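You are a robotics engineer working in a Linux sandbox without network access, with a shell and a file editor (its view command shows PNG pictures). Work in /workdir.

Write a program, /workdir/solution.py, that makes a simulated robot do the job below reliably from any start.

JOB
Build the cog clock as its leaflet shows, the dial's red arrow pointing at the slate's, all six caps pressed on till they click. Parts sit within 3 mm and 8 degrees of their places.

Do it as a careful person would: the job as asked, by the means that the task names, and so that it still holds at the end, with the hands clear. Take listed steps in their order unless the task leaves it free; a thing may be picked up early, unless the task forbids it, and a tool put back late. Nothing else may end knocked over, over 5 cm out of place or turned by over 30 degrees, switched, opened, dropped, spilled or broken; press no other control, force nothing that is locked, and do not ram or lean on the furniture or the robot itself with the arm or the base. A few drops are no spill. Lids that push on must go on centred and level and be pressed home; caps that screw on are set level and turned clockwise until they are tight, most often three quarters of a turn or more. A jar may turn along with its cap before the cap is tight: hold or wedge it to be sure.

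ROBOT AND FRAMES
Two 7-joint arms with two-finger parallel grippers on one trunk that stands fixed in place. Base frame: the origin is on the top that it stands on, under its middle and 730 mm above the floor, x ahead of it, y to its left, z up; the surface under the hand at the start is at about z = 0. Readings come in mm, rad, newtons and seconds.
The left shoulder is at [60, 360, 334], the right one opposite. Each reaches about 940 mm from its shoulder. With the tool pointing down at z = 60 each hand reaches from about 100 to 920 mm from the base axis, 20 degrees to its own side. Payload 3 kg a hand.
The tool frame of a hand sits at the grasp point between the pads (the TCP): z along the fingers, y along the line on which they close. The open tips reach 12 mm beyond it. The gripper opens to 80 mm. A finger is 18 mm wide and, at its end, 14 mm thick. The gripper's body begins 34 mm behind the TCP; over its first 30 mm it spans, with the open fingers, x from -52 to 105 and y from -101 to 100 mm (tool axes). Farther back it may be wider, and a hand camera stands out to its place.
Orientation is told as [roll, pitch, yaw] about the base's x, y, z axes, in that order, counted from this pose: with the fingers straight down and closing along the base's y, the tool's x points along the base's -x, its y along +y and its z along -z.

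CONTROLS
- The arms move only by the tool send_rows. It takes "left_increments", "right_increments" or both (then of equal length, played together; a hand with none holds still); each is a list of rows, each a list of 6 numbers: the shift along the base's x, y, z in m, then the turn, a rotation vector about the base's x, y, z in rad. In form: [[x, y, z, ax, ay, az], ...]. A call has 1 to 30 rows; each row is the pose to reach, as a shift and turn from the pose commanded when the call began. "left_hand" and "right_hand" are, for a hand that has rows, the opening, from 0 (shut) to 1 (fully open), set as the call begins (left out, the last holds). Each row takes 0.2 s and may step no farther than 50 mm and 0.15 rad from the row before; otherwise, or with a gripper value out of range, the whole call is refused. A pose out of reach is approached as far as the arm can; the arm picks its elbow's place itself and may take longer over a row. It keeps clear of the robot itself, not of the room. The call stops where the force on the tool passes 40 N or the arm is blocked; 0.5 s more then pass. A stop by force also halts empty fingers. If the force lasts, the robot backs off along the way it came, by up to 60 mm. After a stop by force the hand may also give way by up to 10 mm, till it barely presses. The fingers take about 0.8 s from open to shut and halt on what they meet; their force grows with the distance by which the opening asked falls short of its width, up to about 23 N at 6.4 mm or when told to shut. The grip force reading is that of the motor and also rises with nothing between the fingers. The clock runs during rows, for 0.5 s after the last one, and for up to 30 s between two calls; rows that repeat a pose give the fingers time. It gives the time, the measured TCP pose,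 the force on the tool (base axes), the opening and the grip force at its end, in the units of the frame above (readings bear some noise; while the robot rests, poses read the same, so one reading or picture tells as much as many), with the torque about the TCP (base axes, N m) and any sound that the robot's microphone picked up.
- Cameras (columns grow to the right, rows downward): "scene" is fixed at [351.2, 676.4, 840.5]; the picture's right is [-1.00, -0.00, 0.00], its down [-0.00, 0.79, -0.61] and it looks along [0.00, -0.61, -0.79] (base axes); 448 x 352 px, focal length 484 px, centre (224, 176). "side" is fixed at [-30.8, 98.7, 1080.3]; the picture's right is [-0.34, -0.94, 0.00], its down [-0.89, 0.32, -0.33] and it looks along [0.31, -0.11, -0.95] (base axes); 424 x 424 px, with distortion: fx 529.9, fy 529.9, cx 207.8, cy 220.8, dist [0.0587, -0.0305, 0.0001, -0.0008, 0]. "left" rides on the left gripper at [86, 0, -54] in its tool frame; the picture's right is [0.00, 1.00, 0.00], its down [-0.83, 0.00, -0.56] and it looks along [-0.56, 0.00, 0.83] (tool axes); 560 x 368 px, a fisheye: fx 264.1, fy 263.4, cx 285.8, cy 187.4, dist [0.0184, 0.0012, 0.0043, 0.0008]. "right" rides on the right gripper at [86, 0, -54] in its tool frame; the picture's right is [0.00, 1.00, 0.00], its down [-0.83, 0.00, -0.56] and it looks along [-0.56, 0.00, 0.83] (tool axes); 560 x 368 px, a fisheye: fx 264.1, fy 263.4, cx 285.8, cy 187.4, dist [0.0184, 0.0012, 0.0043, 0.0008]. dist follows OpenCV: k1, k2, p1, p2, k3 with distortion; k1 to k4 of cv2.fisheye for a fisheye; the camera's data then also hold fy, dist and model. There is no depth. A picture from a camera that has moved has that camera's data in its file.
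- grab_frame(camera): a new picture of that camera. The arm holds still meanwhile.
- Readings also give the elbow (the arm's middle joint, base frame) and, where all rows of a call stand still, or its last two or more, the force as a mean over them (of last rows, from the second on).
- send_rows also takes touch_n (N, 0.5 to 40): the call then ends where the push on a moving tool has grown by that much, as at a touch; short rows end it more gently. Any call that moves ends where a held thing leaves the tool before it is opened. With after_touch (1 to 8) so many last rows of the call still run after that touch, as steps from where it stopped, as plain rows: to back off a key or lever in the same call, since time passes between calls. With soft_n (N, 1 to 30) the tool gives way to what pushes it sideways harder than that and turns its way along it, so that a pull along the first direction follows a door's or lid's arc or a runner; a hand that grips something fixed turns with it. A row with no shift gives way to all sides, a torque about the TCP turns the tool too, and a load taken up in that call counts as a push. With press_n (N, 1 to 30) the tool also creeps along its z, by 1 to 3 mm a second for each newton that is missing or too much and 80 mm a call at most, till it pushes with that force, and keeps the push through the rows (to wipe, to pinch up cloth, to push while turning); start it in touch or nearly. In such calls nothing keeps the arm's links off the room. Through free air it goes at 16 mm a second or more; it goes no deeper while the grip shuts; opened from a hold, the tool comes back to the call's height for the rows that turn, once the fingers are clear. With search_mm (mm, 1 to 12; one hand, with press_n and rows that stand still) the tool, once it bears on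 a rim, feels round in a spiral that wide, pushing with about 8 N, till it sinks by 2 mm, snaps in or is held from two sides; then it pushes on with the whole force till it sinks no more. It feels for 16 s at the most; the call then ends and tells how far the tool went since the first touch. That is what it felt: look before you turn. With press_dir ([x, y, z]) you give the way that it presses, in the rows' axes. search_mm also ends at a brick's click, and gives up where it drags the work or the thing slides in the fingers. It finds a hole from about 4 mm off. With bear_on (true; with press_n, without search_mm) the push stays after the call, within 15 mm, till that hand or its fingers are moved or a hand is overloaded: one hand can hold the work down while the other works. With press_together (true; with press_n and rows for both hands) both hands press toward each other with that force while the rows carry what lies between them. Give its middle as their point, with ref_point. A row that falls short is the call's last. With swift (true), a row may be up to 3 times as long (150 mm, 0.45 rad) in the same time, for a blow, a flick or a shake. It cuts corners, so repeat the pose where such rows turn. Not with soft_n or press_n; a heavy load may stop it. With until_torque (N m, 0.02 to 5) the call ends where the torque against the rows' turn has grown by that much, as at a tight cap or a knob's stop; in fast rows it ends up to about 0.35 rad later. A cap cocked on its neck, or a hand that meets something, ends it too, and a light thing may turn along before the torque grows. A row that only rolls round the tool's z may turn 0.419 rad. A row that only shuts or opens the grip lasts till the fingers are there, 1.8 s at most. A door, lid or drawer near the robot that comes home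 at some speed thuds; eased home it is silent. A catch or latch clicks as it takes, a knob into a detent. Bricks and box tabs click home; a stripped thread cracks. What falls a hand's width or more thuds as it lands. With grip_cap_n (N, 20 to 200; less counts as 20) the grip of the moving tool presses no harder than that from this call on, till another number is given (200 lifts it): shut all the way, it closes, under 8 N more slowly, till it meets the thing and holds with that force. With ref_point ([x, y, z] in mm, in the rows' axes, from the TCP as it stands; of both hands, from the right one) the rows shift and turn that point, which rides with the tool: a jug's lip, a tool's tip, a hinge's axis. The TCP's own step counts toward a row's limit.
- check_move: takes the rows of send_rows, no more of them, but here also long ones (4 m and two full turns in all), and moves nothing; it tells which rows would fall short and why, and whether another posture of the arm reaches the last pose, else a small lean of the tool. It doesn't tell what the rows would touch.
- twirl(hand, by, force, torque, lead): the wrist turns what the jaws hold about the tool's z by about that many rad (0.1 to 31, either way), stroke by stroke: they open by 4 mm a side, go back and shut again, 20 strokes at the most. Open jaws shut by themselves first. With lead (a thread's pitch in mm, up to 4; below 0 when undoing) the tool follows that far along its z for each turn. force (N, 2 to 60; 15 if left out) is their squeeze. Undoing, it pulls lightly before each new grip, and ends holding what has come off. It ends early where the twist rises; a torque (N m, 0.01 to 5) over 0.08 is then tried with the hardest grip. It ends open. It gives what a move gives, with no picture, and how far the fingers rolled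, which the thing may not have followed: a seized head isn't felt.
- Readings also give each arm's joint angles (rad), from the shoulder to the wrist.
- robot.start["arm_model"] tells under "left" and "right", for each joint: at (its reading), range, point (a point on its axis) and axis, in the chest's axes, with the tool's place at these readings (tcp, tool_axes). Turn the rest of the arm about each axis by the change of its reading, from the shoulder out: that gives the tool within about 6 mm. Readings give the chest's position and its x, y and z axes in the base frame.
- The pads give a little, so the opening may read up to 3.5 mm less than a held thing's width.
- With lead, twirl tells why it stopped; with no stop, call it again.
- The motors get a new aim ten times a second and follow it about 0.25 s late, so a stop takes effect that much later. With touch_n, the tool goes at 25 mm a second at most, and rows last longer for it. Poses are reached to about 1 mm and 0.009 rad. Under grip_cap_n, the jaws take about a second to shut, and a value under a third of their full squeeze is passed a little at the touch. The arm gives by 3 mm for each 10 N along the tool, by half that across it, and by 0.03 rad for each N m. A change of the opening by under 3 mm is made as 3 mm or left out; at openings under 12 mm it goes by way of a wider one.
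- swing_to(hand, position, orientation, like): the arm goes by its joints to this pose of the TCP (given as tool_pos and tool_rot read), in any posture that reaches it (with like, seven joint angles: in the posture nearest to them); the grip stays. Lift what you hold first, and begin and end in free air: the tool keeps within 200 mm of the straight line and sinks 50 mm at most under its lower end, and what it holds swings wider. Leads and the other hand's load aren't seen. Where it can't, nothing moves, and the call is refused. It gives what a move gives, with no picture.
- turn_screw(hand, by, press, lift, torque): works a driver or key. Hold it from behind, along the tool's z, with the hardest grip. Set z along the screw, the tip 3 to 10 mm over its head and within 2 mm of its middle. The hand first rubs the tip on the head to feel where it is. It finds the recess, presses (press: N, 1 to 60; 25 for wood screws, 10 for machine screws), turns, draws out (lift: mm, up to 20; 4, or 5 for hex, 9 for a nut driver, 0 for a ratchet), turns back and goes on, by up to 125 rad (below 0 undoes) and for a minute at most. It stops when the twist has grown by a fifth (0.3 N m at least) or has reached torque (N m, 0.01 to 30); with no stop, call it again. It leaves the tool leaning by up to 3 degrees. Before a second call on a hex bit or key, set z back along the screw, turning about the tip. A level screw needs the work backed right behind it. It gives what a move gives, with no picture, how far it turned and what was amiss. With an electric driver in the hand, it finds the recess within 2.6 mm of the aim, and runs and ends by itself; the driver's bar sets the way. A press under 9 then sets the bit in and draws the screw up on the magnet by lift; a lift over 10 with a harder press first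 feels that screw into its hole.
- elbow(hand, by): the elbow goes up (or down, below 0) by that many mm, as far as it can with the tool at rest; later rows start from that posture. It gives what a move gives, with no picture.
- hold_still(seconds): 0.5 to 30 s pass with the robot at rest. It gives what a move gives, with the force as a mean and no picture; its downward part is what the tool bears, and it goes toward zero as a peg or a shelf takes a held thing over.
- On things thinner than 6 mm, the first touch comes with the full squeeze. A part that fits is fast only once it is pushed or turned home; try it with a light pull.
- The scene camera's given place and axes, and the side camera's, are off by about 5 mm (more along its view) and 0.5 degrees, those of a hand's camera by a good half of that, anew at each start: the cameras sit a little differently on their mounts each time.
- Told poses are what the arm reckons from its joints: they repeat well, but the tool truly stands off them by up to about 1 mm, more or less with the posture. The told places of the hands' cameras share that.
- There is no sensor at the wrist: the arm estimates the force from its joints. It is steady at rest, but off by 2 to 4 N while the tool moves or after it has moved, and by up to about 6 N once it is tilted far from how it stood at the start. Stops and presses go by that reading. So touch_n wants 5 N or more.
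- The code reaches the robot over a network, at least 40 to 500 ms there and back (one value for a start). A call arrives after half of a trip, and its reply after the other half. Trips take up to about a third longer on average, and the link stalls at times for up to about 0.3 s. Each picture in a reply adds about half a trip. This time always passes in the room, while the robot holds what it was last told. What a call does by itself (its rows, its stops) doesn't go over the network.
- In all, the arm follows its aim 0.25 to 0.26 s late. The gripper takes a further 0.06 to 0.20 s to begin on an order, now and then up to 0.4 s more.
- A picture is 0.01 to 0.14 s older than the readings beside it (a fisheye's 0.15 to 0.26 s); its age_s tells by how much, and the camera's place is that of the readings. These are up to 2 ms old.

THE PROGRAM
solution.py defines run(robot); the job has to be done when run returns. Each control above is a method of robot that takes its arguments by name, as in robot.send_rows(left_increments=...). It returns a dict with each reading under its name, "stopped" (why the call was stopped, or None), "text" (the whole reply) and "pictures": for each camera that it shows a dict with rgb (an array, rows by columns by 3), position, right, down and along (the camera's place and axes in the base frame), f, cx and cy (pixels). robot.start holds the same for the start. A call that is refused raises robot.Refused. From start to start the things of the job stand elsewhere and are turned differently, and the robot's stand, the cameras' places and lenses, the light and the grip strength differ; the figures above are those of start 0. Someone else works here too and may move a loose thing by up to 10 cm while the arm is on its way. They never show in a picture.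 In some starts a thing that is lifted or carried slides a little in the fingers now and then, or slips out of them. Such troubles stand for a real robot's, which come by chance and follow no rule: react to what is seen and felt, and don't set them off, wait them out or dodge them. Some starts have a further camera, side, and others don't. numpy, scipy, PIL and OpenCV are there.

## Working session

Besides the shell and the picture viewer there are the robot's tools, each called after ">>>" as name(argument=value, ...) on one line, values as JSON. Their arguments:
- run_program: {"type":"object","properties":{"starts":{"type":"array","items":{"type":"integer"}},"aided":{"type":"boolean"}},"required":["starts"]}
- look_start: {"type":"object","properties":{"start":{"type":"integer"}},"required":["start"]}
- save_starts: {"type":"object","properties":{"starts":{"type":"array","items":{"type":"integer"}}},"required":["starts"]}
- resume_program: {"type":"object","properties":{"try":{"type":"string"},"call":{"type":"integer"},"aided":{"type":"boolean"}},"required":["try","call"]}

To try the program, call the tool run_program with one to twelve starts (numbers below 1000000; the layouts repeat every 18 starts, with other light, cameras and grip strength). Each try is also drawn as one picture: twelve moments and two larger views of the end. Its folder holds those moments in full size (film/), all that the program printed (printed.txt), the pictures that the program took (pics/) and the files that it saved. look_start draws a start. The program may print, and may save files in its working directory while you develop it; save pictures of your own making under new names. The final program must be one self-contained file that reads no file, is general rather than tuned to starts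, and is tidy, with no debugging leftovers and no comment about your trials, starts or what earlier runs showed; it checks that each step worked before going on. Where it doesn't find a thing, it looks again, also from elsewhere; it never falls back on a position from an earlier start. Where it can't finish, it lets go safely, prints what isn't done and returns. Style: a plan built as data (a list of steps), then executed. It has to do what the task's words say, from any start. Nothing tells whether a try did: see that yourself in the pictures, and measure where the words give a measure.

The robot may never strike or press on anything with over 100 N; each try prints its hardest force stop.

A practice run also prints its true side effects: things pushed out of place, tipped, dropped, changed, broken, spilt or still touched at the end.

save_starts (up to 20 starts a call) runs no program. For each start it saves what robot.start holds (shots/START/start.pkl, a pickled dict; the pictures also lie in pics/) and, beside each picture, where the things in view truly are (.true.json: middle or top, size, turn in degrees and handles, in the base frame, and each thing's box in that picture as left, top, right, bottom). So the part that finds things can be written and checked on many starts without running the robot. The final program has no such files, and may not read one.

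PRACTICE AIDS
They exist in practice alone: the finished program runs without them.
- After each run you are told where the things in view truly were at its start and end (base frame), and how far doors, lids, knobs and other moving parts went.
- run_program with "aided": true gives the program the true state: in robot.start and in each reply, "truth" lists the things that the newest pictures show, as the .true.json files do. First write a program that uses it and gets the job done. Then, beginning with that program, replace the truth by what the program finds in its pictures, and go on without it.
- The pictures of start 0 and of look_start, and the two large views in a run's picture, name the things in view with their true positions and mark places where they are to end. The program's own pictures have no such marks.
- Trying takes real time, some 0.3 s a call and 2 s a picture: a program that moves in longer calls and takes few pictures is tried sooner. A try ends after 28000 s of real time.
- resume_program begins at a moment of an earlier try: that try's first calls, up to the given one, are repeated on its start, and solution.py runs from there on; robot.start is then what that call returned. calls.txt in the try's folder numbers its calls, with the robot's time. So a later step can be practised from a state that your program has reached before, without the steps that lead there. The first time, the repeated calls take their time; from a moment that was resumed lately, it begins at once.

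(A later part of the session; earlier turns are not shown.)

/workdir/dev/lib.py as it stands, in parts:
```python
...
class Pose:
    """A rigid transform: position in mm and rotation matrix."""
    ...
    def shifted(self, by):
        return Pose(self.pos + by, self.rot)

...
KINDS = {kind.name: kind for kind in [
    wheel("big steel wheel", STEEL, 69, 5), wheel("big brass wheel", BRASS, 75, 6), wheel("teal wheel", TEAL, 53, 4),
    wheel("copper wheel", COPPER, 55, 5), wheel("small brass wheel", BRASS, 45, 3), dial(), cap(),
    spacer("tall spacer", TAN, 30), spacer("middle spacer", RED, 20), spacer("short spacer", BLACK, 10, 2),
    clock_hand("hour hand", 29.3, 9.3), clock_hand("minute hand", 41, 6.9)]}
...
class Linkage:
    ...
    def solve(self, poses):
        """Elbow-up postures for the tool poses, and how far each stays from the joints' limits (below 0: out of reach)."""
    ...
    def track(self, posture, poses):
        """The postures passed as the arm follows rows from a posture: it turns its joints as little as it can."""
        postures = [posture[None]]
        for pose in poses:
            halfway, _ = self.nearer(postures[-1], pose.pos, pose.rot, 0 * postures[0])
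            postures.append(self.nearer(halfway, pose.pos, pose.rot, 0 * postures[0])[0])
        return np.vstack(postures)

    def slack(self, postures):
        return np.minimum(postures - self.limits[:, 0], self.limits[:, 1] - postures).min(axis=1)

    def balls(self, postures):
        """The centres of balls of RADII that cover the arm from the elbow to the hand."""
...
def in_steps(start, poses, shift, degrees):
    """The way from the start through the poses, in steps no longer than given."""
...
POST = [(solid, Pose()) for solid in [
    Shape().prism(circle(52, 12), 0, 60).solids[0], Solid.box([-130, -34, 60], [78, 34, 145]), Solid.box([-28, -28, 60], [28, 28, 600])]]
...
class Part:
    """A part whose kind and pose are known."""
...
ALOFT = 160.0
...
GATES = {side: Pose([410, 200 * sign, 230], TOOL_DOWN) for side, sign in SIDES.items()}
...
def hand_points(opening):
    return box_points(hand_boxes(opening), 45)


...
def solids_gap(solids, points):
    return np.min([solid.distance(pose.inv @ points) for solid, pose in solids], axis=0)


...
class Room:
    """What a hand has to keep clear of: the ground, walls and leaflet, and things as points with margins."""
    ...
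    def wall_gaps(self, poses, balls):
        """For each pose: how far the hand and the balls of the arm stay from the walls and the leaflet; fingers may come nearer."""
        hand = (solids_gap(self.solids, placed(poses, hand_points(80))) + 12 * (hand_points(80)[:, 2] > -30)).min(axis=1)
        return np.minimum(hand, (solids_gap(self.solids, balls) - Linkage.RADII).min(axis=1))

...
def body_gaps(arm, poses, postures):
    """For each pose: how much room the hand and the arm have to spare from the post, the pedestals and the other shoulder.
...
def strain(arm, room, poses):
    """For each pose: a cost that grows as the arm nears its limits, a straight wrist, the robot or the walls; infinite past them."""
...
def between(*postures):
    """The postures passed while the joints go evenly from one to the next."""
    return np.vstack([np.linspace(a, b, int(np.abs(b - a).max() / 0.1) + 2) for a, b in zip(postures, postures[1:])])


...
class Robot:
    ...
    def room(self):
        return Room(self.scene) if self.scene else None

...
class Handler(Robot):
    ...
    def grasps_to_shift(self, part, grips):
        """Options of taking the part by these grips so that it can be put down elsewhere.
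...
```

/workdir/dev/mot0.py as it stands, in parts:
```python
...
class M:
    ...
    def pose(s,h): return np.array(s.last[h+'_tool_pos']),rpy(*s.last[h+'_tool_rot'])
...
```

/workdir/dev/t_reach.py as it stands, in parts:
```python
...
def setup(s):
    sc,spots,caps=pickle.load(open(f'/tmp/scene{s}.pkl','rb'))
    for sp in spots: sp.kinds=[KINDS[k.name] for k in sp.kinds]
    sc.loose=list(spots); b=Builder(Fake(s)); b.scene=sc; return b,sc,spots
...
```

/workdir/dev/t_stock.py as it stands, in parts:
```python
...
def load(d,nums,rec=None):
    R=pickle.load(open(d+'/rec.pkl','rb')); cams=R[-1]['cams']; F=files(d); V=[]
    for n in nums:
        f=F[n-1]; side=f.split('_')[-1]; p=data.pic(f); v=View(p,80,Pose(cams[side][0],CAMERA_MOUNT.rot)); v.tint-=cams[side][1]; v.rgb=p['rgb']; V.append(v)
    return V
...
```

```bash
cd /workdir && cat > dev/t_p2.py <<'EOF'
from t_reach import *
np.set_printoptions(precision=2)
def why(arm,room,postures):
    poses=arm.linkage.poses(postures); body=body_gaps(arm,poses,postures); walls=room.wall_gaps(poses,arm.linkage.balls(postures))
    return f"slack {arm.linkage.slack(postures).min():.2f} swivel {np.abs(postures[:,2]).max():.2f} body {body[0]:.0f}/{body.min():.0f}@{body.argmin()}/{len(body)} walls {walls.min():.0f}"
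def job(a):
    s,xy=a; b,sc,spots=setup(s); part=Part(KINDS['cap'],Pose([*xy,0])); sc.loose=[part]; room=Room(sc); out=[]
    opts=list(b.grasps_to_shift(part,steady_holds)); arm=b.arms[0]; arm.aim=GATES[arm.side]; arm.opening=80
    c=strain(arm,room,[o[1] for o in opts])+[o[0] for o in opts]; n=0
    gate=arm.linkage.solve([GATES[arm.side]])[0][0]; out.append(f"gate {gate}")
    for i in np.argsort(c):
        if not np.isfinite(c[i]) or n>3: break
        w=opts[i][2](arm)
        if w and np.isfinite(strain(arm,room,[*w,w[-1].shifted(25*Z)])).all():
            n+=1; pose=w[0]; q=arm.linkage.solve(w[:1])[0][0]; out.append(f"{a} c{c[i]:.0f} {pose.pos} ax {pose.axis} q {q}")
            climb=max(ALOFT-pose.pos[2],0)
            for share in (0,0.2,0.4,0.6,0.8):
                top=pose.shifted(share*(GATES[arm.side].pos-pose.pos)*(X+Y)+climb*Z)
                for rise in (15,ALOFT):
                    start,corner=(pose.shifted(min(h,rise,climb)*Z) for h in (15,ALOFT)); way=[start,*in_steps(start,[corner,top],40,10)]
                    P=arm.linkage.track(q,way)
                    out.append(f"   sh {share} rise {rise} strain {strain(arm,room,[top])[0]:.0f} leg1 {why(arm,room,P)} | leg2 {why(arm,room,between(P[-1],gate))} top {P[-1]}")
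            if n>=1: break
    return '\n'.join(out)
if __name__=='__main__':
    from multiprocessing import Pool
    for t in Pool(2).imap(job,[(8,(6,238)),(9,(-29,112)),(9,(-23,207))]): print(t)
    b,sc,_=setup(8); print(b.arms[0].linkage.limits)
EOF
cd dev && timeout 300 python t_p2.py; grep -n "POST\|PEDESTALS" src/*.py | head
```

```text
gate [ 0.43 -0.34 -0.    2.72 -0.    0.76  0.43]
(8, (6, 238)) c95 [ -1.83 200.77  36.99] ax [ 0.59  0.41 -0.69] q [ 2.16  0.22 -0.01  2.88 -0.37  0.84 -0.02]
   sh 0 rise 15 strain 42 leg1 slack 0.10 swivel 0.02 body -7/-7@0/5 walls 440 | leg2 slack 0.10 swivel 0.02 body 9/-84@5/19 walls 162 top [ 2.18 -0.3   0.02  2.93 -0.24  1.29 -0.17]
   sh 0 rise 160.0 strain 42 leg1 slack 0.10 swivel 0.02 body -7/-7@0/5 walls 440 | leg2 slack 0.10 swivel 0.02 body 9/-84@5/19 walls 162 top [ 2.18 -0.3   0.02  2.93 -0.24  1.29 -0.17]
   sh 0.2 rise 15 strain inf leg1 slack 0.00 swivel 0.12 body -7/-7@0/6 walls 428 | leg2 slack 0.00 swivel 0.12 body -3/-52@4/17 walls 162 top [ 2.02 -0.45 -0.12  3.04 -0.49  1.28 -0.27]
   sh 0.2 rise 160.0 strain inf leg1 slack 0.00 swivel 0.10 body -7/-7@0/8 walls 428 | leg2 slack 0.00 swivel 0.10 body -4/-52@4/17 walls 162 top [ 2.   -0.45 -0.1   3.04 -0.48  1.28 -0.28]
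   sh 0.4 rise 15 strain inf leg1 slack 0.00 swivel 0.29 body -7/-21@6/7 walls 357 | leg2 slack 0.00 swivel 0.29 body -21/-31@1/15 walls 162 top [ 1.8  -0.54 -0.29  3.04 -0.81  1.26 -0.39]
   sh 0.4 rise 160.0 strain inf leg1 slack 0.00 swivel 0.25 body -7/-21@9/10 walls 358 | leg2 slack 0.00 swivel 0.25 body -21/-32@1/15 walls 162 top [ 1.77 -0.54 -0.25  3.04 -0.8   1.25 -0.4 ]
   sh 0.6 rise 15 strain inf leg1 slack 0.00 swivel 0.47 body -7/-20@6/9 walls 273 | leg2 slack 0.00 swivel 0.47 body 14/14@0/13 walls 162 top [ 1.59 -0.49 -0.47  3.04 -1.14  1.17 -0.5 ]
   sh 0.6 rise 160.0 strain inf leg1 slack 0.00 swivel 0.43 body -7/-21@9/12 walls 274 | leg2 slack 0.00 swivel 0.43 body 15/15@0/13 walls 162 top [ 1.55 -0.49 -0.43  3.04 -1.12  1.15 -0.51]
   sh 0.8 rise 15 strain 54 leg1 slack 0.00 swivel 0.63 body -7/-16@6/11 walls 202 | leg2 slack 0.08 swivel 0.63 body 89/89@0/15 walls 159 top [ 1.45 -0.35 -0.63  2.96 -1.36  1.04 -0.58]
   sh 0.8 rise 160.0 strain 54 leg1 slack 0.00 swivel 0.58 body -7/-21@9/14 walls 202 | leg2 slack 0.08 swivel 0.58 body 89/89@0/15 walls 158 top [ 1.41 -0.34 -0.58  2.96 -1.35  1.02 -0.59]
gate [ 0.43 -0.34  0.    2.72 -0.    0.76  0.43]
(9, (-29, 112)) c30 [-41.19 133.11  39.72] ax [ 0.32 -0.56 -0.77] q [ 2.17  0.13  0.06  2.99 -1.93  0.7  -0.04]
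   sh 0 rise 15 strain inf leg1 slack 0.00 swivel 0.06 body 10/7@4/5 walls 427 | leg2 slack 0.00 swivel 0.00 body 7/-48@8/19 walls 148 top [ 2.22 -0.74  0.    3.04 -1.2   0.69 -0.97]
   sh 0 rise 160.0 strain inf leg1 slack 0.00 swivel 0.06 body 10/7@4/5 walls 427 | leg2 slack 0.00 swivel 0.00 body 7/-48@8/19 walls 148 top [ 2.22 -0.74  0.    3.04 -1.2   0.69 -0.97]
   sh 0.2 rise 15 strain inf leg1 slack 0.00 swivel 0.33 body 10/-33@4/6 walls 357 | leg2 slack 0.00 swivel 0.33 body -19/-19@0/24 walls 148 top [ 1.92 -1.65 -0.33  3.04 -0.94  0.91 -1.81]
   sh 0.2 rise 160.0 strain inf leg1 slack 0.00 swivel 0.46 body 10/-27@6/8 walls 298 | leg2 slack 0.00 swivel 0.46 body -3/-3@0/26 walls 148 top [ 1.97 -1.73 -0.46  3.04 -1.06  1.37 -1.98]
   sh 0.4 rise 15 strain inf leg1 slack 0.00 swivel 1.33 body 10/-40@4/8 walls 187 | leg2 slack 0.00 swivel 1.33 body 78/78@0/34 walls 148 top [ 1.   -1.73 -1.33  3.04 -1.19  1.07 -2.83]
   sh 0.4 rise 160.0 strain inf leg1 slack 0.00 swivel 1.95 body 10/-26@6/10 walls 206 | leg2 slack 0.00 swivel 1.95 body 72/72@0/41 walls 145 top [ 0.25 -1.73 -1.95  3.04 -1.52  1.02 -3.48]
   sh 0.6 rise 15 strain inf leg1 slack 0.00 swivel 0.92 body 10/-36@4/10 walls 235 | leg2 slack 0.00 swivel 0.92 body -4/-4@0/30 walls 126 top [ 1.2  -0.63 -0.92  3.04 -2.86  0.06 -0.99]
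   sh 0.6 rise 160.0 strain inf leg1 slack 0.00 swivel 2.86 body 10/-133@10/12 walls 186 | leg2 slack 0.00 swivel 2.86 body -48/-53@1/42 walls 109 top [-0.48  0.06 -2.86  3.04 -1.89 -0.07 -3.65]
   sh 0.8 rise 15 strain inf leg1 slack 0.00 swivel 1.40 body 10/-35@4/12 walls 166 | leg2 slack 0.00 swivel 1.40 body 58/58@0/30 walls 111 top [ 1.52 -0.58 -1.4   2.83 -2.86 -0.01 -1.17]
   sh 0.8 rise 160.0 strain inf leg1 slack 0.00 swivel 2.86 body 10/-117@10/15 walls 206 | leg2 slack 0.00 swivel 2.86 body -62/-62@0/42 walls 102 top [-1.04  0.92 -2.86  3.04 -2.86 -0.58 -3.65]
gate [ 0.43 -0.34  0.    2.72 -0.    0.76  0.43]
(9, (-23, 207)) c34 [-42.97 193.02  39.72] ax [ 0.53  0.37 -0.77] q [ 2.25  0.18 -0.01  2.87 -0.26  0.79 -0.04]
   sh 0 rise 15 strain 26 leg1 slack 0.13 swivel 0.01 body 0/0@0/5 walls 462 | leg2 slack 0.14 swivel 0.01 body 12/-91@6/20 walls 148 top [ 2.26 -0.3   0.01  2.9  -0.17  1.23 -0.15]
   sh 0 rise 160.0 strain 26 leg1 slack 0.13 swivel 0.01 body 0/0@0/5 walls 462 | leg2 slack 0.14 swivel 0.01 body 12/-91@6/20 walls 148 top [ 2.26 -0.3   0.01  2.9  -0.17  1.23 -0.15]
   sh 0.2 rise 15 strain inf leg1 slack 0.00 swivel 0.12 body 0/0@0/6 walls 441 | leg2 slack 0.00 swivel 0.12 body 3/-56@4/18 walls 148 top [ 2.1  -0.49 -0.12  3.04 -0.41  1.23 -0.25]
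   sh 0.2 rise 160.0 strain inf leg1 slack 0.00 swivel 0.10 body 0/0@0/8 walls 441 | leg2 slack 0.00 swivel 0.10 body 2/-57@4/18 walls 148 top [ 2.08 -0.49 -0.1   3.04 -0.4   1.23 -0.26]
   sh 0.4 rise 15 strain inf leg1 slack 0.00 swivel 0.29 body 0/-19@7/8 walls 369 | leg2 slack 0.00 swivel 0.29 body -19/-31@2/16 walls 148 top [ 1.85 -0.62 -0.29  3.04 -0.74  1.24 -0.41]
   sh 0.4 rise 160.0 strain inf leg1 slack 0.00 swivel 0.26 body 0/-19@9/10 walls 370 | leg2 slack 0.00 swivel 0.26 body -19/-30@1/15 walls 148 top [ 1.82 -0.63 -0.26  3.04 -0.72  1.23 -0.42]
   sh 0.6 rise 15 strain inf leg1 slack 0.00 swivel 0.49 body 0/-23@7/10 walls 271 | leg2 slack 0.00 swivel 0.49 body 20/20@0/13 walls 148 top [ 1.59 -0.6  -0.49  3.04 -1.09  1.15 -0.56]
   sh 0.6 rise 160.0 strain inf leg1 slack 0.00 swivel 0.47 body 0/-19@9/12 walls 272 | leg2 slack 0.00 swivel 0.47 body 20/20@0/13 walls 148 top [ 1.57 -0.6  -0.47  3.04 -1.08  1.14 -0.56]
   sh 0.8 rise 15 strain 72 leg1 slack 0.00 swivel 0.66 body 0/-22@6/12 walls 194 | leg2 slack 0.06 swivel 0.66 body 89/89@0/15 walls 145 top [ 1.44 -0.43 -0.66  2.98 -1.33  0.99 -0.66]
   sh 0.8 rise 160.0 strain 72 leg1 slack 0.00 swivel 0.66 body 0/-19@9/15 walls 194 | leg2 slack 0.06 swivel 0.66 body 89/89@0/15 walls 145 top [ 1.43 -0.42 -0.66  2.98 -1.32  0.99 -0.66]
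[[-2.86  2.86]
 [-1.73  1.73]
 [-2.86  2.86]
 [ 0.1   3.04]
 [-2.86  2.86]
 [-0.58  3.12]
 [-3.65  2.08]]
src/50_scene.py:4:POST = [(solid, Pose()) for solid in [
src/50_scene.py:6:PEDESTALS = [(Shape().prism(outline, 0, top).solids[0], Pose([60, y, 0])) for y in (360, -360) for outline, top in [
src/50_scene.py:9:ROBOT_BLOCKERS = POST + PEDESTALS
src/60_room.py:123:    return np.hstack([np.minimum(solids_gap(POST, points), shoulder) - radii - 14, berth, 2 * solids_gap(PEDESTALS, hand) - 14,
src/60_room.py:124:                      solids_gap(PEDESTALS, balls[:, 4:]) - Linkage.RADII[4:]]).min(axis=1)
src/75_handler.py:114:        awkward = np.max([280 - points[:, 0], points[:, 0] - 500, 260 - solids_gap(PEDESTALS, points), 0 * space], axis=0)
```

```bash
cd /workdir && sed -n 1,60p dev/src/50_scene.py; grep -n "BODY_BOXES" -A4 dev/src/25_catalogue.py | head -30; cat dev/brief.py | head -30; ls runs | tail -30
```

```text
# ---------------------------------------------------------------- finding things

LEAFLET_LEAN, LEAFLET_TOP = 63.0, 270.0
POST = [(solid, Pose()) for solid in [
    Shape().prism(circle(52, 12), 0, 60).solids[0], Solid.box([-130, -34, 60], [78, 34, 145]), Solid.box([-28, -28, 60], [28, 28, 600])]]
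PEDESTALS = [(Shape().prism(outline, 0, top).solids[0], Pose([60, y, 0])) for y in (360, -360) for outline, top in [
    (circle(70, 12), 420), ([(-160, -62), (5, -94), (25, -60), (25, 60), (5, 94), (-160, 62)], 22),
    ([(-150, -58), (0, -70), (0, 70), (-150, 58)], 120)]]
ROBOT_BLOCKERS = POST + PEDESTALS


class Grid:
    """A level raster of cells about a pose."""

    def __init__(self, frame, low, high, cell):
        self.frame, self.cell = frame, cell
        self.xs, self.ys = (np.arange(a, b, cell) for a, b in zip(low, high))
        self.points = frame @ np.dstack([*np.meshgrid(self.xs, self.ys, indexing="ij"), np.zeros((len(self.xs), len(self.ys)))])

    def at_height(self, z):
        return self.points * [1, 1, 0] + np.multiply.outer(z, Z)

    def near(self, point, radius):
        return np.linalg.norm((self.points - point)[..., :2], axis=-1) < radius


def rectified(view, points):
    """The tint and light that a view shows at points, and a weight that grows with its sharpness there."""
    pixels, offset = view.project(points), view.pose.pos - points
    sharpness = np.maximum(2e4 * offset[..., 2] / np.linalg.norm(offset, axis=-1) ** 3, 0)
    seen = (sample(np.float32(view.unhidden()), pixels) > 0.99) & view.in_frame(pixels)
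    return sample(np.float32(np.dstack([view.tint, view.light])), pixels), seen * sharpness ** 4


def blend(layers):
    """The weighted mean of layers of values; 0 where none has weight."""
    return sum(np.atleast_3d(values) * weight[..., None] for values, weight in layers) / (sum(weight for _, weight in layers)[..., None] + 1e-20)


def standing_out(colours, usable, step):
    """How each cell differs from those around it. Edges that run along the raster, as the board's do, don't count."""
    known, contrasts = np.where(usable[..., None], colours, np.float32(np.nan)), []
    for axis in (0, 1):
        row = np.sort(np.stack([np.roll(known, k * step, axis) for k in range(-5, 6)], axis=-1))
        middle = np.maximum(np.isfinite(row).sum(axis=-1, keepdims=True) - 1, 0) // 2
        change = np.nan_to_num(known - np.take_along_axis(row, middle, -1)[..., 0])
        contrasts.append(np.dstack([change[..., :2] / 0.085, change[..., 2] / np.where(change[..., 2] > 0, 0.25, 0.7)]))
    first = np.linalg.norm(contrasts[0], axis=2) < np.linalg.norm(contrasts[1], axis=2)
    return np.clip(np.where(first[..., None], *contrasts), -3, 3)


def rim_match(kind, tint, usable, cell):
    """For each cell of a raster: how well the rim of a wheel or dial around it shows, with none of its colour beyond."""
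    size = int(55 / cell)
    r = cell * np.hypot(*np.ogrid[-size:size + 1, -size:size + 1]) - kind.reach
    ring, halo = np.abs(r + 5) < 2, np.abs(r - 5) < 2
    return cv2.filter2D(np.float32(usable * kind.colour.likeness(tint)), -1, np.float32(ring / ring.sum() - 0.8 * halo / halo.sum()))


def arrow_redness(slate, views):
import sys,re
# brief.py run [from-call]: the log without the routine lines
for d in sys.argv[1].split(','):
    lo=int(sys.argv[2]) if len(sys.argv)>2 else 0; n=0; checks=0; print('==',d)
    for l in open(f'/workdir/runs/{d}/log.txt'):
        m=re.match(r'\s*(?:# |STEP |[a-z]+ |MOVED )(\d+)',l); n=int(m.group(1)) if m else n
        if n<lo: continue
        w=l.split()
        if w[0]=='#' and w[2]=='check': checks+=1; continue
        if w[0]=='slate' and float(w[1][2:])>0.4: continue
        if w[0]=='load' and 'SLID' not in l and float(w[4][2:])>0.3: continue
        if w[0]=='entry' and w[2]=='True': continue
        if w[0]=='#' and 'touch' in l.split(' w ')[-1] : continue
        if w[0]=='#' and 'snap' in l: continue
        if w[0]=='seated' and abs(float(w[2]))<1.5: continue
        if w[0]=='confirm' and float(w[3][2:])>0.3: continue
        if not lo:
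            if w[0]=='examine' and 'None' not in l and 'tilt 0' in l: continue
            if w[0]=='take' and 'None' not in l and w[-1]<'4s' and len(w[-1])<3 and not checks: continue
            if w[0]=='STEP': print(f"[{w[1]} {' '.join(w[2:-4])}]",end=' '); continue
        print((f'({checks} checks)' if checks else '')+re.sub(r"[',]",'',l.rstrip())[:170]); checks=0
019_start1
019_start3
020_start1
021_start17
021_start4
021_start8
021_start9
022_start4
023_start4
023_start9
024_start4
025_start4
025_start9
026_start0
026_start10
026_start12
026_start2
027_start0
027_start1
027_start10
027_start9
028_start3
029_start0
029_start10
029_start5
029_start9
030_start13
030_start6
030_start7
030_start8
```

```bash
cd /workdir && cat dev/dbg.py | head -120; grep -n "take.*cap" runs/029_start9/log.txt runs/030_start8/log.txt | cut -c1-220
```

```text
import time,pickle
LOG=open('log.txt','w')
def log(*a): print(*a,file=LOG,flush=True)
REC=[]
P=lambda p:(p.pos,p.rot)
def r1(v): return np.round(v,1).tolist()
class Spy:
    def __init__(s,robot): s.r=robot; s.start=robot.start; s.Refused=robot.Refused; s.truth=[]; s.n=0; s.pic=0; s.seen={}; s.touched=set(); s.t=0
    def watch(s):
        for t in s.truth:
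            k=t['name']
            if 'cap' in k or 'short' in k or any(n in k for n in s.touched): continue
            if k in s.seen and np.linalg.norm(np.subtract(t['centre'],s.seen[k]))>6: log('  MOVED',s.n,k,s.seen[k],t['centre'],'hand passed at',r1(min((boxes_gaps(hand_boxes(o),(p.inv@s.seen[k])[None])[0] for p,o in TRAIL),default=0)))
            s.seen[k]=t['centre']
    def __getattr__(s,name):
        def call(**k):
            try: o=getattr(s.r,name)(**k)
            except s.Refused as e: s.n+=1; log('  #',s.n,name,'REFUSED',str(e)[:200]); raise
            s.n+=1; s.t=o.get('time',s.t)
            if name=='grab_frame': s.truth=o.get('truth') or []; s.pic+=1; s.watch()
            side='left' if 'left_increments' in k or k.get('hand')=='left' else 'right'
            opts={a:b for a,b in k.items() if 'increments' not in a and a not in('position','orientation','like','press_dir')}
            if name=='check_move':
                if 'fall short' in o['text']: log('  #',s.n,'check',o['text'][o['text'].index('(row'):][:90].replace('\n',' '))
            elif name!='grab_frame' and (o.get('stopped') or 'heard' in o['text']):
                log('  #',s.n,name,opts,r1(o[side+'_tool_pos']),'F',r1(o[side+'_contact_force']),'w',o[side+'_gripper_width'],(o.get('stopped') or '').split('; the commanded')[0].replace('the force on the tool changed by as much as was asked','touch').split(': ',1)[-1][:150],[l for l in o['text'].split('\n') if 'heard' in l] or '')
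            if name=='swing_to' and np.abs(np.subtract(o[side+'_joint angles'],k['like'])).max()>0.35: log('  #',s.n,'swing off',r1(o[side+'_joint angles']),r1(k['like']))
            return o
        return call
_note=Arm.note
TRAIL=[]
def note(arm,reply):
    try: _note(arm,reply)
    finally:
        B=arm.linkage.balls(arm.posture[None])[0]; g=(solids_gap(POST,B)-Linkage.RADII); h=solids_gap(POST,arm.pose@hand_points(27)).min()
        q,sl=arm.linkage.solve([arm.pose]); d=np.linalg.norm(arm.linkage.balls(q)[0][:2].mean(0)-B[:2].mean(0))
        if d>140 and reply.get('time',0)>7 and abs(d-getattr(arm,'dev',0))>25: log('  ELBOW',arm.side,round(d),r1(arm.pose.pos),r1(arm.posture))
        if d<=140 or abs(d-getattr(arm,'dev',0))>25: arm.dev=d
        if min(g.min(),h)<4: log('  NEAR POST',arm.side,r1(g),r1(h),r1(arm.posture))
Arm.note=note
_send=Arm.send
MOVES=[]
def send(arm,poses,**k):
    TRAIL.extend((p,round(arm.opening)) for p in in_steps(arm.aim,poses,10,5)); del TRAIL[:-600]; q,a=arm.posture,arm.aim
    try: return _send(arm,poses,**k)
    finally:
        if not all(a.near(p,30,10) for p in poses): MOVES.append((arm.robot.n,arm.side,q,[P(p) for p in [a,*poses]],arm.posture,P(arm.pose))); pickle.dump(MOVES,open('moves.pkl','wb'))
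Arm.send=send
Plain=Builder
class Builder(Plain):
    def __init__(s,robot): s.spy=Spy(robot); super().__init__(s.spy)
    def carry_out(s,step):
        log('STEP',s.spy.n,step.part,step.pin,f't {s.spy.t:.0f} cpu {time.process_time():.0f}'); s.step=step
        try: super().carry_out(step)
        except Stuck as e: log('FAILED',e); raise
    def retire(s):
        super().retire(); log('END',s.spy.n,f'p{s.spy.pic} t {s.spy.t:.0f} cpu {time.process_time():.0f}')
    def true(s,kind,mid):
        T=[t for t in s.spy.truth if kind.name in t['name']]
        t=min(T,key=lambda t:np.linalg.norm(mid-t['centre']),default=None)
        return t if t and np.linalg.norm(mid-t['centre'])<25 else None
    def err(s,kind,pose):
        m=pose@((kind.hull.min(0)+kind.hull.max(0))/2); t=s.true(kind,m)
        return f"e{r1(m-t['centre'])} tilt {pose.tilt:.0f}/{t['tilt']} ey {wrap(pose.yaw-t['yaw'],kind.period) if kind.period else 0:.1f}" if t else f"tilt {pose.tilt:.0f}"
    def examine(s,spot,kinds):
        t=time.process_time(); p=super().examine(spot,kinds)
        log(' examine',s.spy.n,f'p{s.spy.pic}',r1(spot.middle),spot.spread,'->',p and (p.kind.name,r1(p.middle),s.err(p.kind,p.pose)),f'{time.process_time()-t:.0f}s')
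        s.rec('examine',s.busy,kinds=[k.name for k in kinds],middle=spot.middle,spread=spot.spread,found=p and (p.kind.name,P(p.pose))); return p
    def take_stock(s):
        super().take_stock(); log(' stock',s.spy.n,len(s.scene.loose),'slate',r1(s.scene.slate.pos),round(s.scene.slate.yaw,1))
    def take(s,part,options):
        t=time.process_time(); options=list(options); s.spy.touched.add(part.kind.name); s.tk=''
        arm=super().take(part,options)
        log(' take',s.spy.n,part.kind.name,len(options),arm and (arm.side,arm.opening,'hub',r1(arm.load.middle),'tilt',round(180-arm.pose.tilt),'yaw',round(bearing(-arm.pose.rot[:,0])),'j',r1(arm.posture[1:4])),s.tk,f'{time.process_time()-t:.0f}s'); return arm
    def debug_take(s,arm,part,fit):
        s.tk=f'p{s.spy.pic} sh{fit.share:.2f} d{r1((fit.pose.pos-part.pose.pos)@arm.pose.rot)[:2]}'; s.rec('take',arm,part=(part.kind.name,P(part.pose)))
        if fit.share<0.3: log('  pre-grasp',s.tk)
    def push(s,part):
        t=time.process_time(); r=super().push(part); log(' push',s.spy.n,part.kind.name,r1(part.middle),r and (s.busy.side,r1(s.pushed_from[-1].pos),'tilt',round(180-s.busy.pose.tilt),'to',r1(s.scene.loose[-1].middle)),f'{time.process_time()-t:.0f}s'); return r
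    def put_aside(s,arm):
        load=arm.load; super().put_aside(arm); log(' aside',s.spy.n,r1(s.scene.loose[-1].middle),'tilt',round(load.carried(arm.pose).pose.tilt))
    def debug_load(s,arm,view,firm,slid,fit):
        s.rec('load',arm); k=arm.load.kind; was=view.tool@arm.load.pose
        d=lambda f:f"sh{f.share:.2f} net{f.net:.0f} d{r1((f.pose@k.core-was@k.core)@view.tool.rot)} r{r1(np.degrees(rotvec(f.pose.rot@was.rot.T))@view.tool.rot)[1:]}"
        log('  load',s.spy.n,f'p{s.spy.pic}','firm',d(firm),s.err(k,fit.pose),'| SLID '+d(slid) if fit is slid else f'| {slid.net-firm.net:.0f}')
    def debug_slate(s,view,fit):
        log('  slate',f"sh{fit.share:.2f} d{r1(fit.pose.pos-s.scene.slate.pos)} yaw {fit.pose.yaw:.1f} tilt {fit.pose.tilt:.1f}")
    def debug_brink(s,arm,end,nudge): s.br=(nudge,r1(((arm.pose.pos-end.pos)*(X+Y))@end.rot)[:2])
    def debug_entry(s,arm,end,brink,ok):
        log('  entry',s.spy.n,ok,'nudge,brink',*s.br,'at',r1(((arm.pose.pos-end.pos)*(X+Y))@end.rot)[:2],'depth',r1(brink-arm.pose.pos[2]),arm.side); s.rec('push',arm,ok=ok,end=P(end),at=P(arm.pose))
    def seat(s,arm,step):
        r=super().seat(arm,step); log('  seated',s.spy.n,r1(r),arm.sounds); return r
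    def rec(s,what,arm,**k):
        REC.append(dict(what=what,pic=s.spy.pic,side=arm.side,opening=arm.opening,mount=arm.mount.pos,tint=arm.board_tint,slate=P(s.scene.slate),board=(P(s.scene.board),s.scene.board_half),cams={a.side:(a.mount and a.mount.pos,a.board_tint) for a in s.arms},seated=[(p.kind.name,P(p.pose)) for p in s.scene.seated],load=arm.load and (arm.load.kind.name,P(arm.load.pose)),step=(s.step.part,s.step.pin,s.step.yaw),truth=s.spy.truth,**k)); pickle.dump(REC,open('rec.pkl','wb'))
    def debug_confirm(s,kind,view,seen,fit):
        s.rec('confirm',s.busy)
        log('  confirm',s.spy.n,f'p{s.spy.pic}',f"sh{fit.share:.2f} d{r1(fit.pose.pos-seen.pos)} dyaw {wrap(fit.pose.yaw-seen.yaw):.1f}",s.err(kind,fit.pose))
runs/029_start9/log.txt:100: take 628 cap 96 ('left', 14.8, 'hub', [-0.4, -0.0, 10.7], 'tilt', 12, 'yaw', -1, 'j', [0.5, 0.1, 2.3]) p76 sh0.69 d[1.0, 0.0] 1s
runs/029_start9/log.txt:111: take 668 cap 96 None  0s
runs/029_start9/log.txt:114: take 683 cap 4225 ('right', 15.1, 'hub', [-6.2, -0.0, 10.3], 'tilt', 46, 'yaw', -20, 'j', [0.2, 0.0, 3.0]) p81 sh0.74 d[-0.0, -0.2] 12s
runs/029_start9/log.txt:118: take 709 cap 96 ('right', 15.1, 'hub', [-0.1, -0.0, 10.4], 'tilt', 12, 'yaw', -2, 'j', [0.2, 0.0, 2.8]) p84 sh0.58 d[-0.0, -0.2] 0s
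runs/029_start9/log.txt:131: take 750 cap 96 None  1s
runs/029_start9/log.txt:134: take 765 cap 4215 ('left', 14.8, 'hub', [-3.0, 0.0, 11.9], 'tilt', 40, 'yaw', -10, 'j', [0.1, 0.1, 3.0]) p89 sh0.79 d[-0.3, -0.1] 14s
runs/029_start9/log.txt:137: take 795 cap 96 ('left', 14.8, 'hub', [-0.2, -0.0, 10.8], 'tilt', 12, 'yaw', -45, 'j', [0.2, -0.0, 2.8]) p92 sh0.61 d[-0.1, 0.1] 1s
runs/029_start9/log.txt:148: take 832 cap 96 None  0s
runs/029_start9/log.txt:151: take 847 cap 4320 ('left', 14.8, 'hub', [-8.4, 0.0, 11.3], 'tilt', 56, 'yaw', 145, 'j', [0.3, 0.0, 2.9]) p97 sh0.60 d[-0.2, -0.5] 62s
runs/029_start9/log.txt:158: take 888 cap 96 ('left', 14.8, 'hub', [0.5, -0.0, 10.1], 'tilt', 12, 'yaw', 3, 'j', [0.2, 0.0, 2.8]) p100 sh0.61 d[0.1, 0.2] 0s
runs/029_start9/log.txt:168: take 928 cap 96 None  0s
runs/029_start9/log.txt:183: take 990 cap 96 None  0s
runs/029_start9/log.txt:244: take 1128 cap 2784 None  22s
runs/029_start9/log.txt:271: take 1207 cap 2647 None  9s
runs/029_start9/log.txt:276: take 1233 cap 96 None  0s
runs/029_start9/log.txt:277: take 1246 cap 2784 ('right', 14.8, 'hub', [-8.2, 0.0, 11.4], 'tilt', 56, 'yaw', 32, 'j', [0.3, 0.0, 2.9]) p111 sh0.51 d[-0.2, -0.0] 14s
runs/029_start9/log.txt:280: take 1271 cap 96 ('right', 15.1, 'hub', [0.3, 0.0, 11.5], 'tilt', 25, 'yaw', 61, 'j', [0.2, -0.1, 2.7]) p114 sh0.68 d[-0.2, 0.0] 0s
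runs/029_start9/log.txt:350: take 1621 cap 96 None  0s
runs/029_start9/log.txt:353: take 1636 cap 4320 ('left', 15.1, 'hub', [-2.6, 0.0, 11.3], 'tilt', 40, 'yaw', -147, 'j', [0.2, 0.1, 2.9]) p151 sh0.77 d[-0.1, -0.1] 16s
runs/029_start9/log.txt:358: take 1675 cap 96 ('left', 15.1, 'hub', [0.1, -0.0, 10.8], 'tilt', 12, 'yaw', -31, 'j', [0.2, 0.0, 2.7]) p154 sh0.61 d[-0.8, 0.1] 1s
runs/030_start8/log.txt:115: take 621 cap 96 ('right', 14.9, 'hub', [-0.3, -0.0, 11.8], 'tilt', 25, 'yaw', 44, 'j', [0.1, 0.0, 2.8]) p81 sh0.77 d[-0.1, 0.2] 1s
runs/030_start8/log.txt:129: take 673 cap 96 ('right', 14.9, 'hub', [0.4, 0.0, 11.5], 'tilt', 25, 'yaw', 29, 'j', [0.2, 0.1, 2.7]) p87 sh0.79 d[-0.5, 0.1] 1s
runs/030_start8/log.txt:143: take 734 cap 96 ('right', 14.9, 'hub', [-0.1, -0.0, 11.2], 'tilt', 25, 'yaw', -5, 'j', [1.1, 0.3, 1.1]) p93 sh0.81 d[-1.2, -0.6] 1s
runs/030_start8/log.txt:156: take 786 cap 96 None  0s
runs/030_start8/log.txt:159: take 801 cap 4212 ('left', 14.9, 'hub', [-6.1, -0.0, 8.7], 'tilt', 53, 'yaw', -47, 'j', [0.2, 0.1, 2.9]) p99 sh0.76 d[-0.1, -0.4] 17s
runs/030_start8/log.txt:163: take 824 cap 96 ('left', 14.9, 'hub', [-0.6, 0.0, 11.6], 'tilt', 25, 'yaw', -88, 'j', [0.2, -0.3, 2.7]) p102 sh0.77 d[-0.6, 0.1] 0s
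runs/030_start8/log.txt:175: take 885 cap 96 ('left', 14.9, 'hub', [-0.3, 0.0, 11.2], 'tilt', 25, 'yaw', -30, 'j', [0.5, 0.1, 2.3]) p108 sh0.81 d[0.9, 0.7] 1s
runs/030_start8/log.txt:231: take 1092 cap 96 None  0s
runs/030_start8/log.txt:235: take 1112 cap 4320 ('left', 14.9, 'hub', [-2.9, 0.0, 11.5], 'tilt', 40, 'yaw', -135, 'j', [0.1, 0.0, 3.0]) p127 sh0.80 d[-0.3, 0.2] 15s
runs/030_start8/log.txt:238: take 1141 cap 96 ('left', 14.7, 'hub', [-0.3, 0.0, 9.9], 'tilt', 12, 'yaw', -44, 'j', [0.2, -0.0, 2.8]) p130 sh0.69 d[0.2, -0.4] 1s
```

```bash
cd /workdir && cat > dev/t_p3.py <<'EOF'
from t_reach import *
np.set_printoptions(precision=2)
for run,lo,hi in (('029_start9',832,860),('029_start9',1621,1650),('030_start8',1092,1125)):
    print(run,lo)
    b,sc,_=setup(int(run.split('start')[1]))
    for n,side,q,poses,q2,end in pickle.load(open(f'/workdir/runs/{run}/moves.pkl','rb')):
        if lo<=n<=hi:
            arm=b.arms[side=='right']; poses=[Pose(*p) for p in poses]; P=arm.linkage.track(q,poses[1:])
            print(n,side,poses[0].pos.round(),'->',poses[-1].pos.round(),len(poses),'q',q,'->',q2,'body',body_gaps(arm,arm.linkage.poses(P),P).min().round(),'slack',arm.linkage.slack(P).min().round(2))
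            if len(poses)>10: print('     ',np.array([p.pos for p in poses[::3]]).round().tolist())
EOF
cd dev; timeout 100 python t_p3.py; sed -n '832,850p' ../runs/029_start9/calls.txt | cut -c1-200
```

```text
029_start9 832
836 left [ 94. 111.  65.] -> [220. 147. 160.] 7 q [1.   0.14 0.06 2.85 0.95 0.91 0.17] -> [ 0.77 -0.08 -0.14  2.71  0.46  1.27  0.31] body 15.0 slack 0.17
840 left [-46. 140. 160.] -> [-46. 140.  51.] 6 q [ 2.48 -0.28  0.1   3.01 -0.95  1.16 -0.43] -> [ 2.4   0.25  0.11  2.86 -1.22  1.02 -0.04] body 17.0 slack 0.03
848 left [-26. 126.  44.] -> [-46. 140. 160.] 6 q [ 2.39  0.27  0.03  2.87 -1.33  0.99  0.  ] -> [ 2.48 -0.27  0.1   3.   -0.95  1.16 -0.42] body 4.0 slack 0.03
029_start9 1621
1622 left [ 94. 165.  66.] -> [220. 179. 160.] 7 q [0.98 0.11 0.06 2.89 0.62 0.94 0.12] -> [ 0.78 -0.07 -0.11  2.69  0.24  1.34  0.17] body 7.0 slack 0.13
1629 left [-43. 195. 160.] -> [-43. 194.  55.] 6 q [ 2.2  -0.31  0.1   2.9  -0.16  1.23 -0.18] -> [ 2.13  0.12  0.12  2.88 -0.29  0.84 -0.04] body 3.0 slack 0.12
1637 left [-27. 205.  42.] -> [-43. 194. 160.] 6 q [ 2.16  0.15  0.05  2.92 -0.33  0.77 -0.03] -> [ 2.22 -0.31  0.08  2.91 -0.17  1.22 -0.17] body 3.0 slack 0.12
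1644 left [403. 202. 160.] -> [375. 209.  68.] 6 q [ 0.55 -0.17  0.01  2.83 -1.43  0.61 -0.78] -> [ 0.55  0.13  0.04  2.79 -1.76  0.64 -0.34] body 93.0 slack 0.21
1648 left [375. 209.  30.] -> [355. 198.  67.] 6 q [ 0.56  0.28  0.04  2.73 -1.87  0.67 -0.2 ] -> [ 0.58  0.12  0.08  2.81 -1.7   0.66 -0.32] body 73.0 slack 0.23
1650 left [355. 198.  67.] -> [399. 200. 160.] 6 q [ 0.58  0.12  0.08  2.81 -1.7   0.66 -0.32] -> [ 0.53 -0.18  0.04  2.84 -1.41  0.62 -0.79] body 73.0 slack 0.19
030_start8 1092
1096 left [123. 195.  66.] -> [238. 197. 160.] 7 q [0.8  0.1  0.09 2.91 0.48 0.95 0.09] -> [ 0.64 -0.06 -0.04  2.67  0.19  1.35  0.13] body 30.0 slack 0.11
1105 left [  8. 202. 160.] -> [  7. 202.  55.] 6 q [ 2.01 -0.41  0.08  2.99 -0.16  1.24 -0.17] -> [ 1.94  0.07  0.1   2.97 -0.29  0.8  -0.04] body -1.0 slack 0.04
1113 left [ 20. 215.  42.] -> [  7. 202. 160.] 6 q [ 1.95  0.11  0.04  3.   -0.35  0.72 -0.01] -> [ 2.01 -0.41  0.08  2.99 -0.15  1.24 -0.18] body -1.0 slack 0.03
1118 left [378. 206. 160.] -> [358. 212.  69.] 6 q [ 0.59 -0.12  0.11  2.75 -0.92  0.9  -0.66] -> [ 0.68  0.16  0.    2.73 -1.16  0.77 -0.35] body 126.0 slack 0.28
1122 left [358. 212.  29.] -> [347. 192.  65.] 6 q [ 0.68  0.31 -0.01  2.68 -1.25  0.73 -0.23] -> [ 0.7   0.18  0.05  2.72 -1.1   0.79 -0.34] body 107.0 slack 0.32
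1124 left [347. 193.  65.] -> [355. 182.  70.] 6 q [ 0.7   0.18  0.05  2.72 -1.1   0.79 -0.34] -> [ 0.59  0.14  0.04  2.71 -0.72  0.62 -0.45] body 118.0 slack 0.32
832 1191.4 s grab_frame
833 1221.8 s check_move
834 1222.0 s check_move
835 1222.3 s check_move
836 1224.3 s send_rows
837 1226.0 s swing_to
838 1230.2 s swing_to
839 1230.5 s check_move
840 1232.3 s send_rows
841 1233.4 s send_rows
842 1235.0 s send_rows
843 1235.2 s grab_frame
844 1236.5 s send_rows
845 1239.1 s send_rows
846 1241.1 s send_rows
847 1242.7 s send_rows
848 1244.9 s send_rows
849 1253.6 s check_move
850 1262.5 s check_move
```

```bash
cd /workdir && cat > dev/t_p4.py <<'EOF'
from t_reach import *
np.set_printoptions(precision=2)
b,sc,_=setup(9); sc.loose=[]; room=Room(sc); arm=b.arms[0]; gate=arm.linkage.solve([GATES['left']])[0][0]
L=arm.linkage
def m(P):
    poses=L.poses(P); return body_gaps(arm,poses,P).min(), room.wall_gaps(poses,L.balls(P)).min(), min(p.pos[2] for p in poses)
tops=np.array([[2.48,-0.28,0.1,3.01,-0.95,1.16,-0.43],[2.2,-0.31,0.1,2.9,-0.16,1.23,-0.18],[2.01,-0.41,0.08,2.99,-0.16,1.24,-0.17]])
for top in tops:
    res=[]
    for j2,j4,j6,j5 in product((-0.3,-0.5,-0.7,-0.9,-1.1),(2.98,2.7,2.4),(0.2,0.6,1.2,1.8,2.4),(0,)):
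        a=top.copy(); a[[1,3,4,5]]=j2,j4,j5,j6; c=a.copy(); c[0]=gate[0]
        r=m(between(top,a,c,gate)[1:]); res.append((r[0],r[1],r[2],j2,j4,j5,j6))
    res.sort(reverse=True); print(top); print(np.array(res[:6]))
    for j1 in np.arange(0.4,2.5,0.3):
        a=top.copy(); a[0]=j1; B=L.balls(a[None])[0]; print(round(j1,1), (solids_gap(POST,B)-L.RADII).round(), solids_gap(POST,L.poses(a[None])[0]@hand_points(27)).min().round(), B[4].round())
EOF
cd dev; timeout 100 python t_p4.py
```

```text
[ 2.48 -0.28  0.1   3.01 -0.95  1.16 -0.43]
[[ 37.71 147.65 175.17  -0.9    2.4    0.     0.2 ]
 [ 28.63 147.65 182.99  -1.1    2.4    0.     0.6 ]
 [  6.13 147.65 177.89  -0.9    2.4    0.     0.6 ]
 [  4.67 147.65 192.62  -1.1    2.4    0.     1.8 ]
 [  3.5  147.65 187.47  -1.1    2.4    0.     1.2 ]
 [  3.46 147.65 180.39  -1.1    2.4    0.     0.2 ]]
0.4 [221. 318. 208. 207. 163. 198. 148. 170.] 160.0 [254. 255. 341.]
0.7 [235. 312. 182. 155. 128. 171.  87. 121.] 104.0 [214. 202. 341.]
1.0 [252. 302. 163. 108.  77. 149.  59.  62.] 85.0 [161. 163. 341.]
1.3 [270. 290. 154.  75.  56.  74. -11.  42.] 37.0 [ 98. 142. 341.]
1.6 [290. 276. 155.  64.  55.  -4.   1.  29.] 14.0 [ 32. 141. 341.]
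1.9 [307. 262. 166.  73.  73.   5.  38.  44.] -10.0 [-32. 159. 341.]
2.2 [322. 249. 187. 100. 109.  40.  89.  75.] 2.0 [-87. 195. 341.]
2.5 [333. 239. 215. 144. 153.  95. 163. 130.] 46.0 [-129.  245.  341.]
[ 2.2  -0.31  0.1   2.9  -0.16  1.23 -0.18]
[[ 11.31 147.65 196.82  -1.1    2.4    0.     0.6 ]
 [  9.65 147.65 178.52  -1.1    2.98   0.     1.2 ]
 [  7.45 147.65 180.32  -0.9    2.4    0.     0.2 ]
 [  6.86 147.65 207.4   -0.9    2.4    0.     1.8 ]
 [  6.06 147.65 195.62  -0.9    2.4    0.     0.6 ]
 [  4.98 147.65 198.23  -1.1    2.4    0.     1.2 ]]
0.4 [225. 322. 207. 237. 173. 217. 218. 187.] 143.0 [282. 238. 376.]
0.7 [241. 318. 181. 181. 150. 188. 155. 136.] 93.0 [236. 178. 376.]
1.0 [260. 310. 162. 133.  89. 170. 121.  81.] 65.0 [175. 134. 376.]
1.3 [280. 299. 153.  99.  24. 102.  24.  37.] 34.0 [103. 110. 376.]
1.6 [299. 286. 155.  81.  22.  24. -61.  -3.] -15.0 [ 27. 108. 376.]
1.9 [317. 271. 167.  81.  43.   7.   2.  18.] 5.0 [-46. 129. 376.]
2.2 [330. 257. 188.  99.  85.  31.  86.  64.] 38.0 [-109.  171.  376.]
2.5 [339. 245. 216. 134. 143.  76. 139. 122.] 76.0 [-158.  229.  376.]
[ 2.01 -0.41  0.08  2.99 -0.16  1.24 -0.17]
[[ -1.74 147.65 177.84  -1.1    2.98   0.     1.2 ]
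 [ -2.43 147.65 192.23  -1.1    2.7    0.     1.8 ]
 [-10.57 147.65 177.61  -0.9    2.98   0.     1.2 ]
 [-19.33 147.65 174.9   -0.7    2.98   0.     1.8 ]
 [-22.6  147.65 184.97  -0.9    2.4    0.     2.4 ]
 [-23.55 147.65 203.93  -1.1    2.4    0.     1.8 ]]
0.4 [239. 337. 224. 255. 172. 236. 195. 164.] 141.0 [259. 257. 375.]
0.7 [262. 341. 205. 206. 133. 188. 139. 120.] 102.0 [219. 203. 375.]
1.0 [287. 339. 191. 163.  80. 160. 114.  81.] 84.0 [166. 163. 375.]
1.3 [310. 332. 185. 131.  54. 102.  26.  38.] 37.0 [102. 140. 375.]
1.6 [330. 319. 186. 113.  51.  39. -33.  26.] 1.0 [ 36. 137. 375.]
1.9 [346. 303. 195. 109.  68.  34.  -7.  43.] 17.0 [-29. 154. 375.]
2.2 [354. 283. 210. 121. 104.  51.  61.  81.] 48.0 [-86. 190. 375.]
2.5 [356. 263. 231. 148. 154.  88. 120. 133.] 84.0 [-130.  240.  375.]
```

```bash
cd /workdir && cat > dev/t_p4.py <<'EOF'
from t_reach import *
np.set_printoptions(precision=2)
b,sc,_=setup(9); sc.loose=[]; room=Room(sc); arm=b.arms[0]; gate=arm.linkage.solve([GATES['left']])[0][0]
L=arm.linkage
def m(P):
    poses=L.poses(P); return body_gaps(arm,poses,P).min(), room.wall_gaps(poses,L.balls(P)).min(), min(p.pos[2] for p in poses)
tops=np.array([[2.48,-0.28,0.1,3.01,-0.95,1.16,-0.43],[2.2,-0.31,0.1,2.9,-0.16,1.23,-0.18],[2.01,-0.41,0.08,2.99,-0.16,1.24,-0.17]])
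def job(top):
    res=[]
    for j2,j4,j6,j5,j7 in product((-0.4,-0.6),(2.98,2.8),(0.3,0.7,1.2,1.8),(-2.2,-1.6,-1,1,1.6,2.2),(None,-1.5,1.2)):
        a=top.copy(); a[[1,3,4,5]]=j2,j4,j5,j6; a[6]=top[6] if j7 is None else j7; c=a.copy(); c[0]=1.0
        res.append((m(between(top,a)[1:])[0],m(between(a,c))[0],m(between(c,gate))[0],m(between(a,gate))[0],m(between(a,gate))[2],j2,j4,j5,j6,a[6]))
    res=np.array(res); return top,res[np.argsort(-res[:,:3].min(1))[:5]],res[np.argsort(-res[:,[0,3]].min(1))[:5]]
from multiprocessing import Pool
for r in Pool(2).imap(job,tops): print(*r,sep='\n')
EOF
cd dev; timeout 200 python t_p4.py
```

```text
[ 2.48 -0.28  0.1   3.01 -0.95  1.16 -0.43]
[[-13.63 -19.61  -0.32 -70.5  194.54  -0.4    2.98   1.     1.8   -0.43]
 [-17.47 -19.64  25.19 -70.52 194.53  -0.4    2.98   1.     1.8   -1.5 ]
 [ 15.59 -20.68  36.74 -69.3  215.02  -0.6    2.98  -1.     1.8    1.2 ]
 [ 12.86 -20.78  40.92 -69.37 215.02  -0.6    2.98  -1.     1.8   -1.5 ]
 [ -0.56 -20.8   -0.23 -65.63 214.13  -0.6    2.98   1.     1.8   -0.43]]
[[ 30.01 -37.4   49.72 -45.1  230.    -0.6    2.98   2.2    0.3   -0.43]
 [ 27.32 -39.59  49.72 -45.11 230.    -0.6    2.98   2.2    0.3   -1.5 ]
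 [ 30.73 -38.57  49.72 -45.12 230.    -0.6    2.98   2.2    0.3    1.2 ]
 [ 27.16 -40.42  53.06 -47.06 179.67  -0.4    2.98   2.2    0.3   -0.43]
 [ 26.14 -37.13  53.06 -47.08 179.64  -0.4    2.98   2.2    0.3   -1.5 ]]
[ 2.2  -0.31  0.1   2.9  -0.16  1.23 -0.18]
[[ 11.8  -19.36  -9.94 -55.8  194.51  -0.4    2.98   1.     1.8   -0.18]
 [ 12.6  -19.39  25.19 -60.41 194.5   -0.4    2.98   1.     1.8   -1.5 ]
 [  1.19 -19.4   -3.97 -55.81 194.52  -0.4    2.98   1.     1.8    1.2 ]
 [ 23.08 -20.54 -12.97 -52.14 214.13  -0.6    2.98   1.     1.8   -0.18]
 [  8.94 -20.57 -13.67 -52.15 214.14  -0.6    2.98   1.     1.8    1.2 ]]
[[ -7.28 -37.71  49.72 -39.83 230.    -0.6    2.98   2.2    0.3   -1.5 ]
 [ 17.81 -41.12 -34.66 -40.58 221.68  -0.6    2.98   2.2    1.8   -0.18]
 [ -7.26 -41.31  49.72 -40.58 230.    -0.6    2.98   2.2    0.3    1.2 ]
 [ 17.79 -40.77 -18.19 -40.6  221.68  -0.6    2.98   2.2    1.8   -1.5 ]
 [ 17.81 -40.33 -16.27 -40.6  221.69  -0.6    2.98   2.2    1.8    1.2 ]]
[ 2.01 -0.41  0.08  2.99 -0.16  1.24 -0.17]
[[ -8.82 -19.54 -10.99 -50.47 194.75  -0.4    2.98   1.     1.8   -0.17]
 [ -8.8  -19.57  24.28 -50.46 194.7   -0.4    2.98   1.     1.8   -1.5 ]
 [-10.61 -19.58  -4.86 -50.51 194.76  -0.4    2.98   1.     1.8    1.2 ]
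 [ -8.64 -20.7  -13.49 -50.33 214.16  -0.6    2.98   1.     1.8   -0.17]
 [ -8.6  -20.73 -14.76 -50.37 214.17  -0.6    2.98   1.     1.8    1.2 ]]
[[-32.74 -40.22  52.43 -37.35 179.71  -0.4    2.98   2.2    0.3   -0.17]
 [-12.57 -41.07 -21.42 -38.43 208.83  -0.4    2.98   2.2    1.8   -1.5 ]
 [-28.23 -38.11  35.94 -38.54 186.66  -0.4    2.98   1.6    0.3   -0.17]
 [-28.3  -41.63  35.94 -38.57 186.71  -0.4    2.98   1.6    0.3    1.2 ]
 [-20.31 -40.09   0.11 -38.69 202.37  -0.4    2.98   1.6    1.2    1.2 ]]
```

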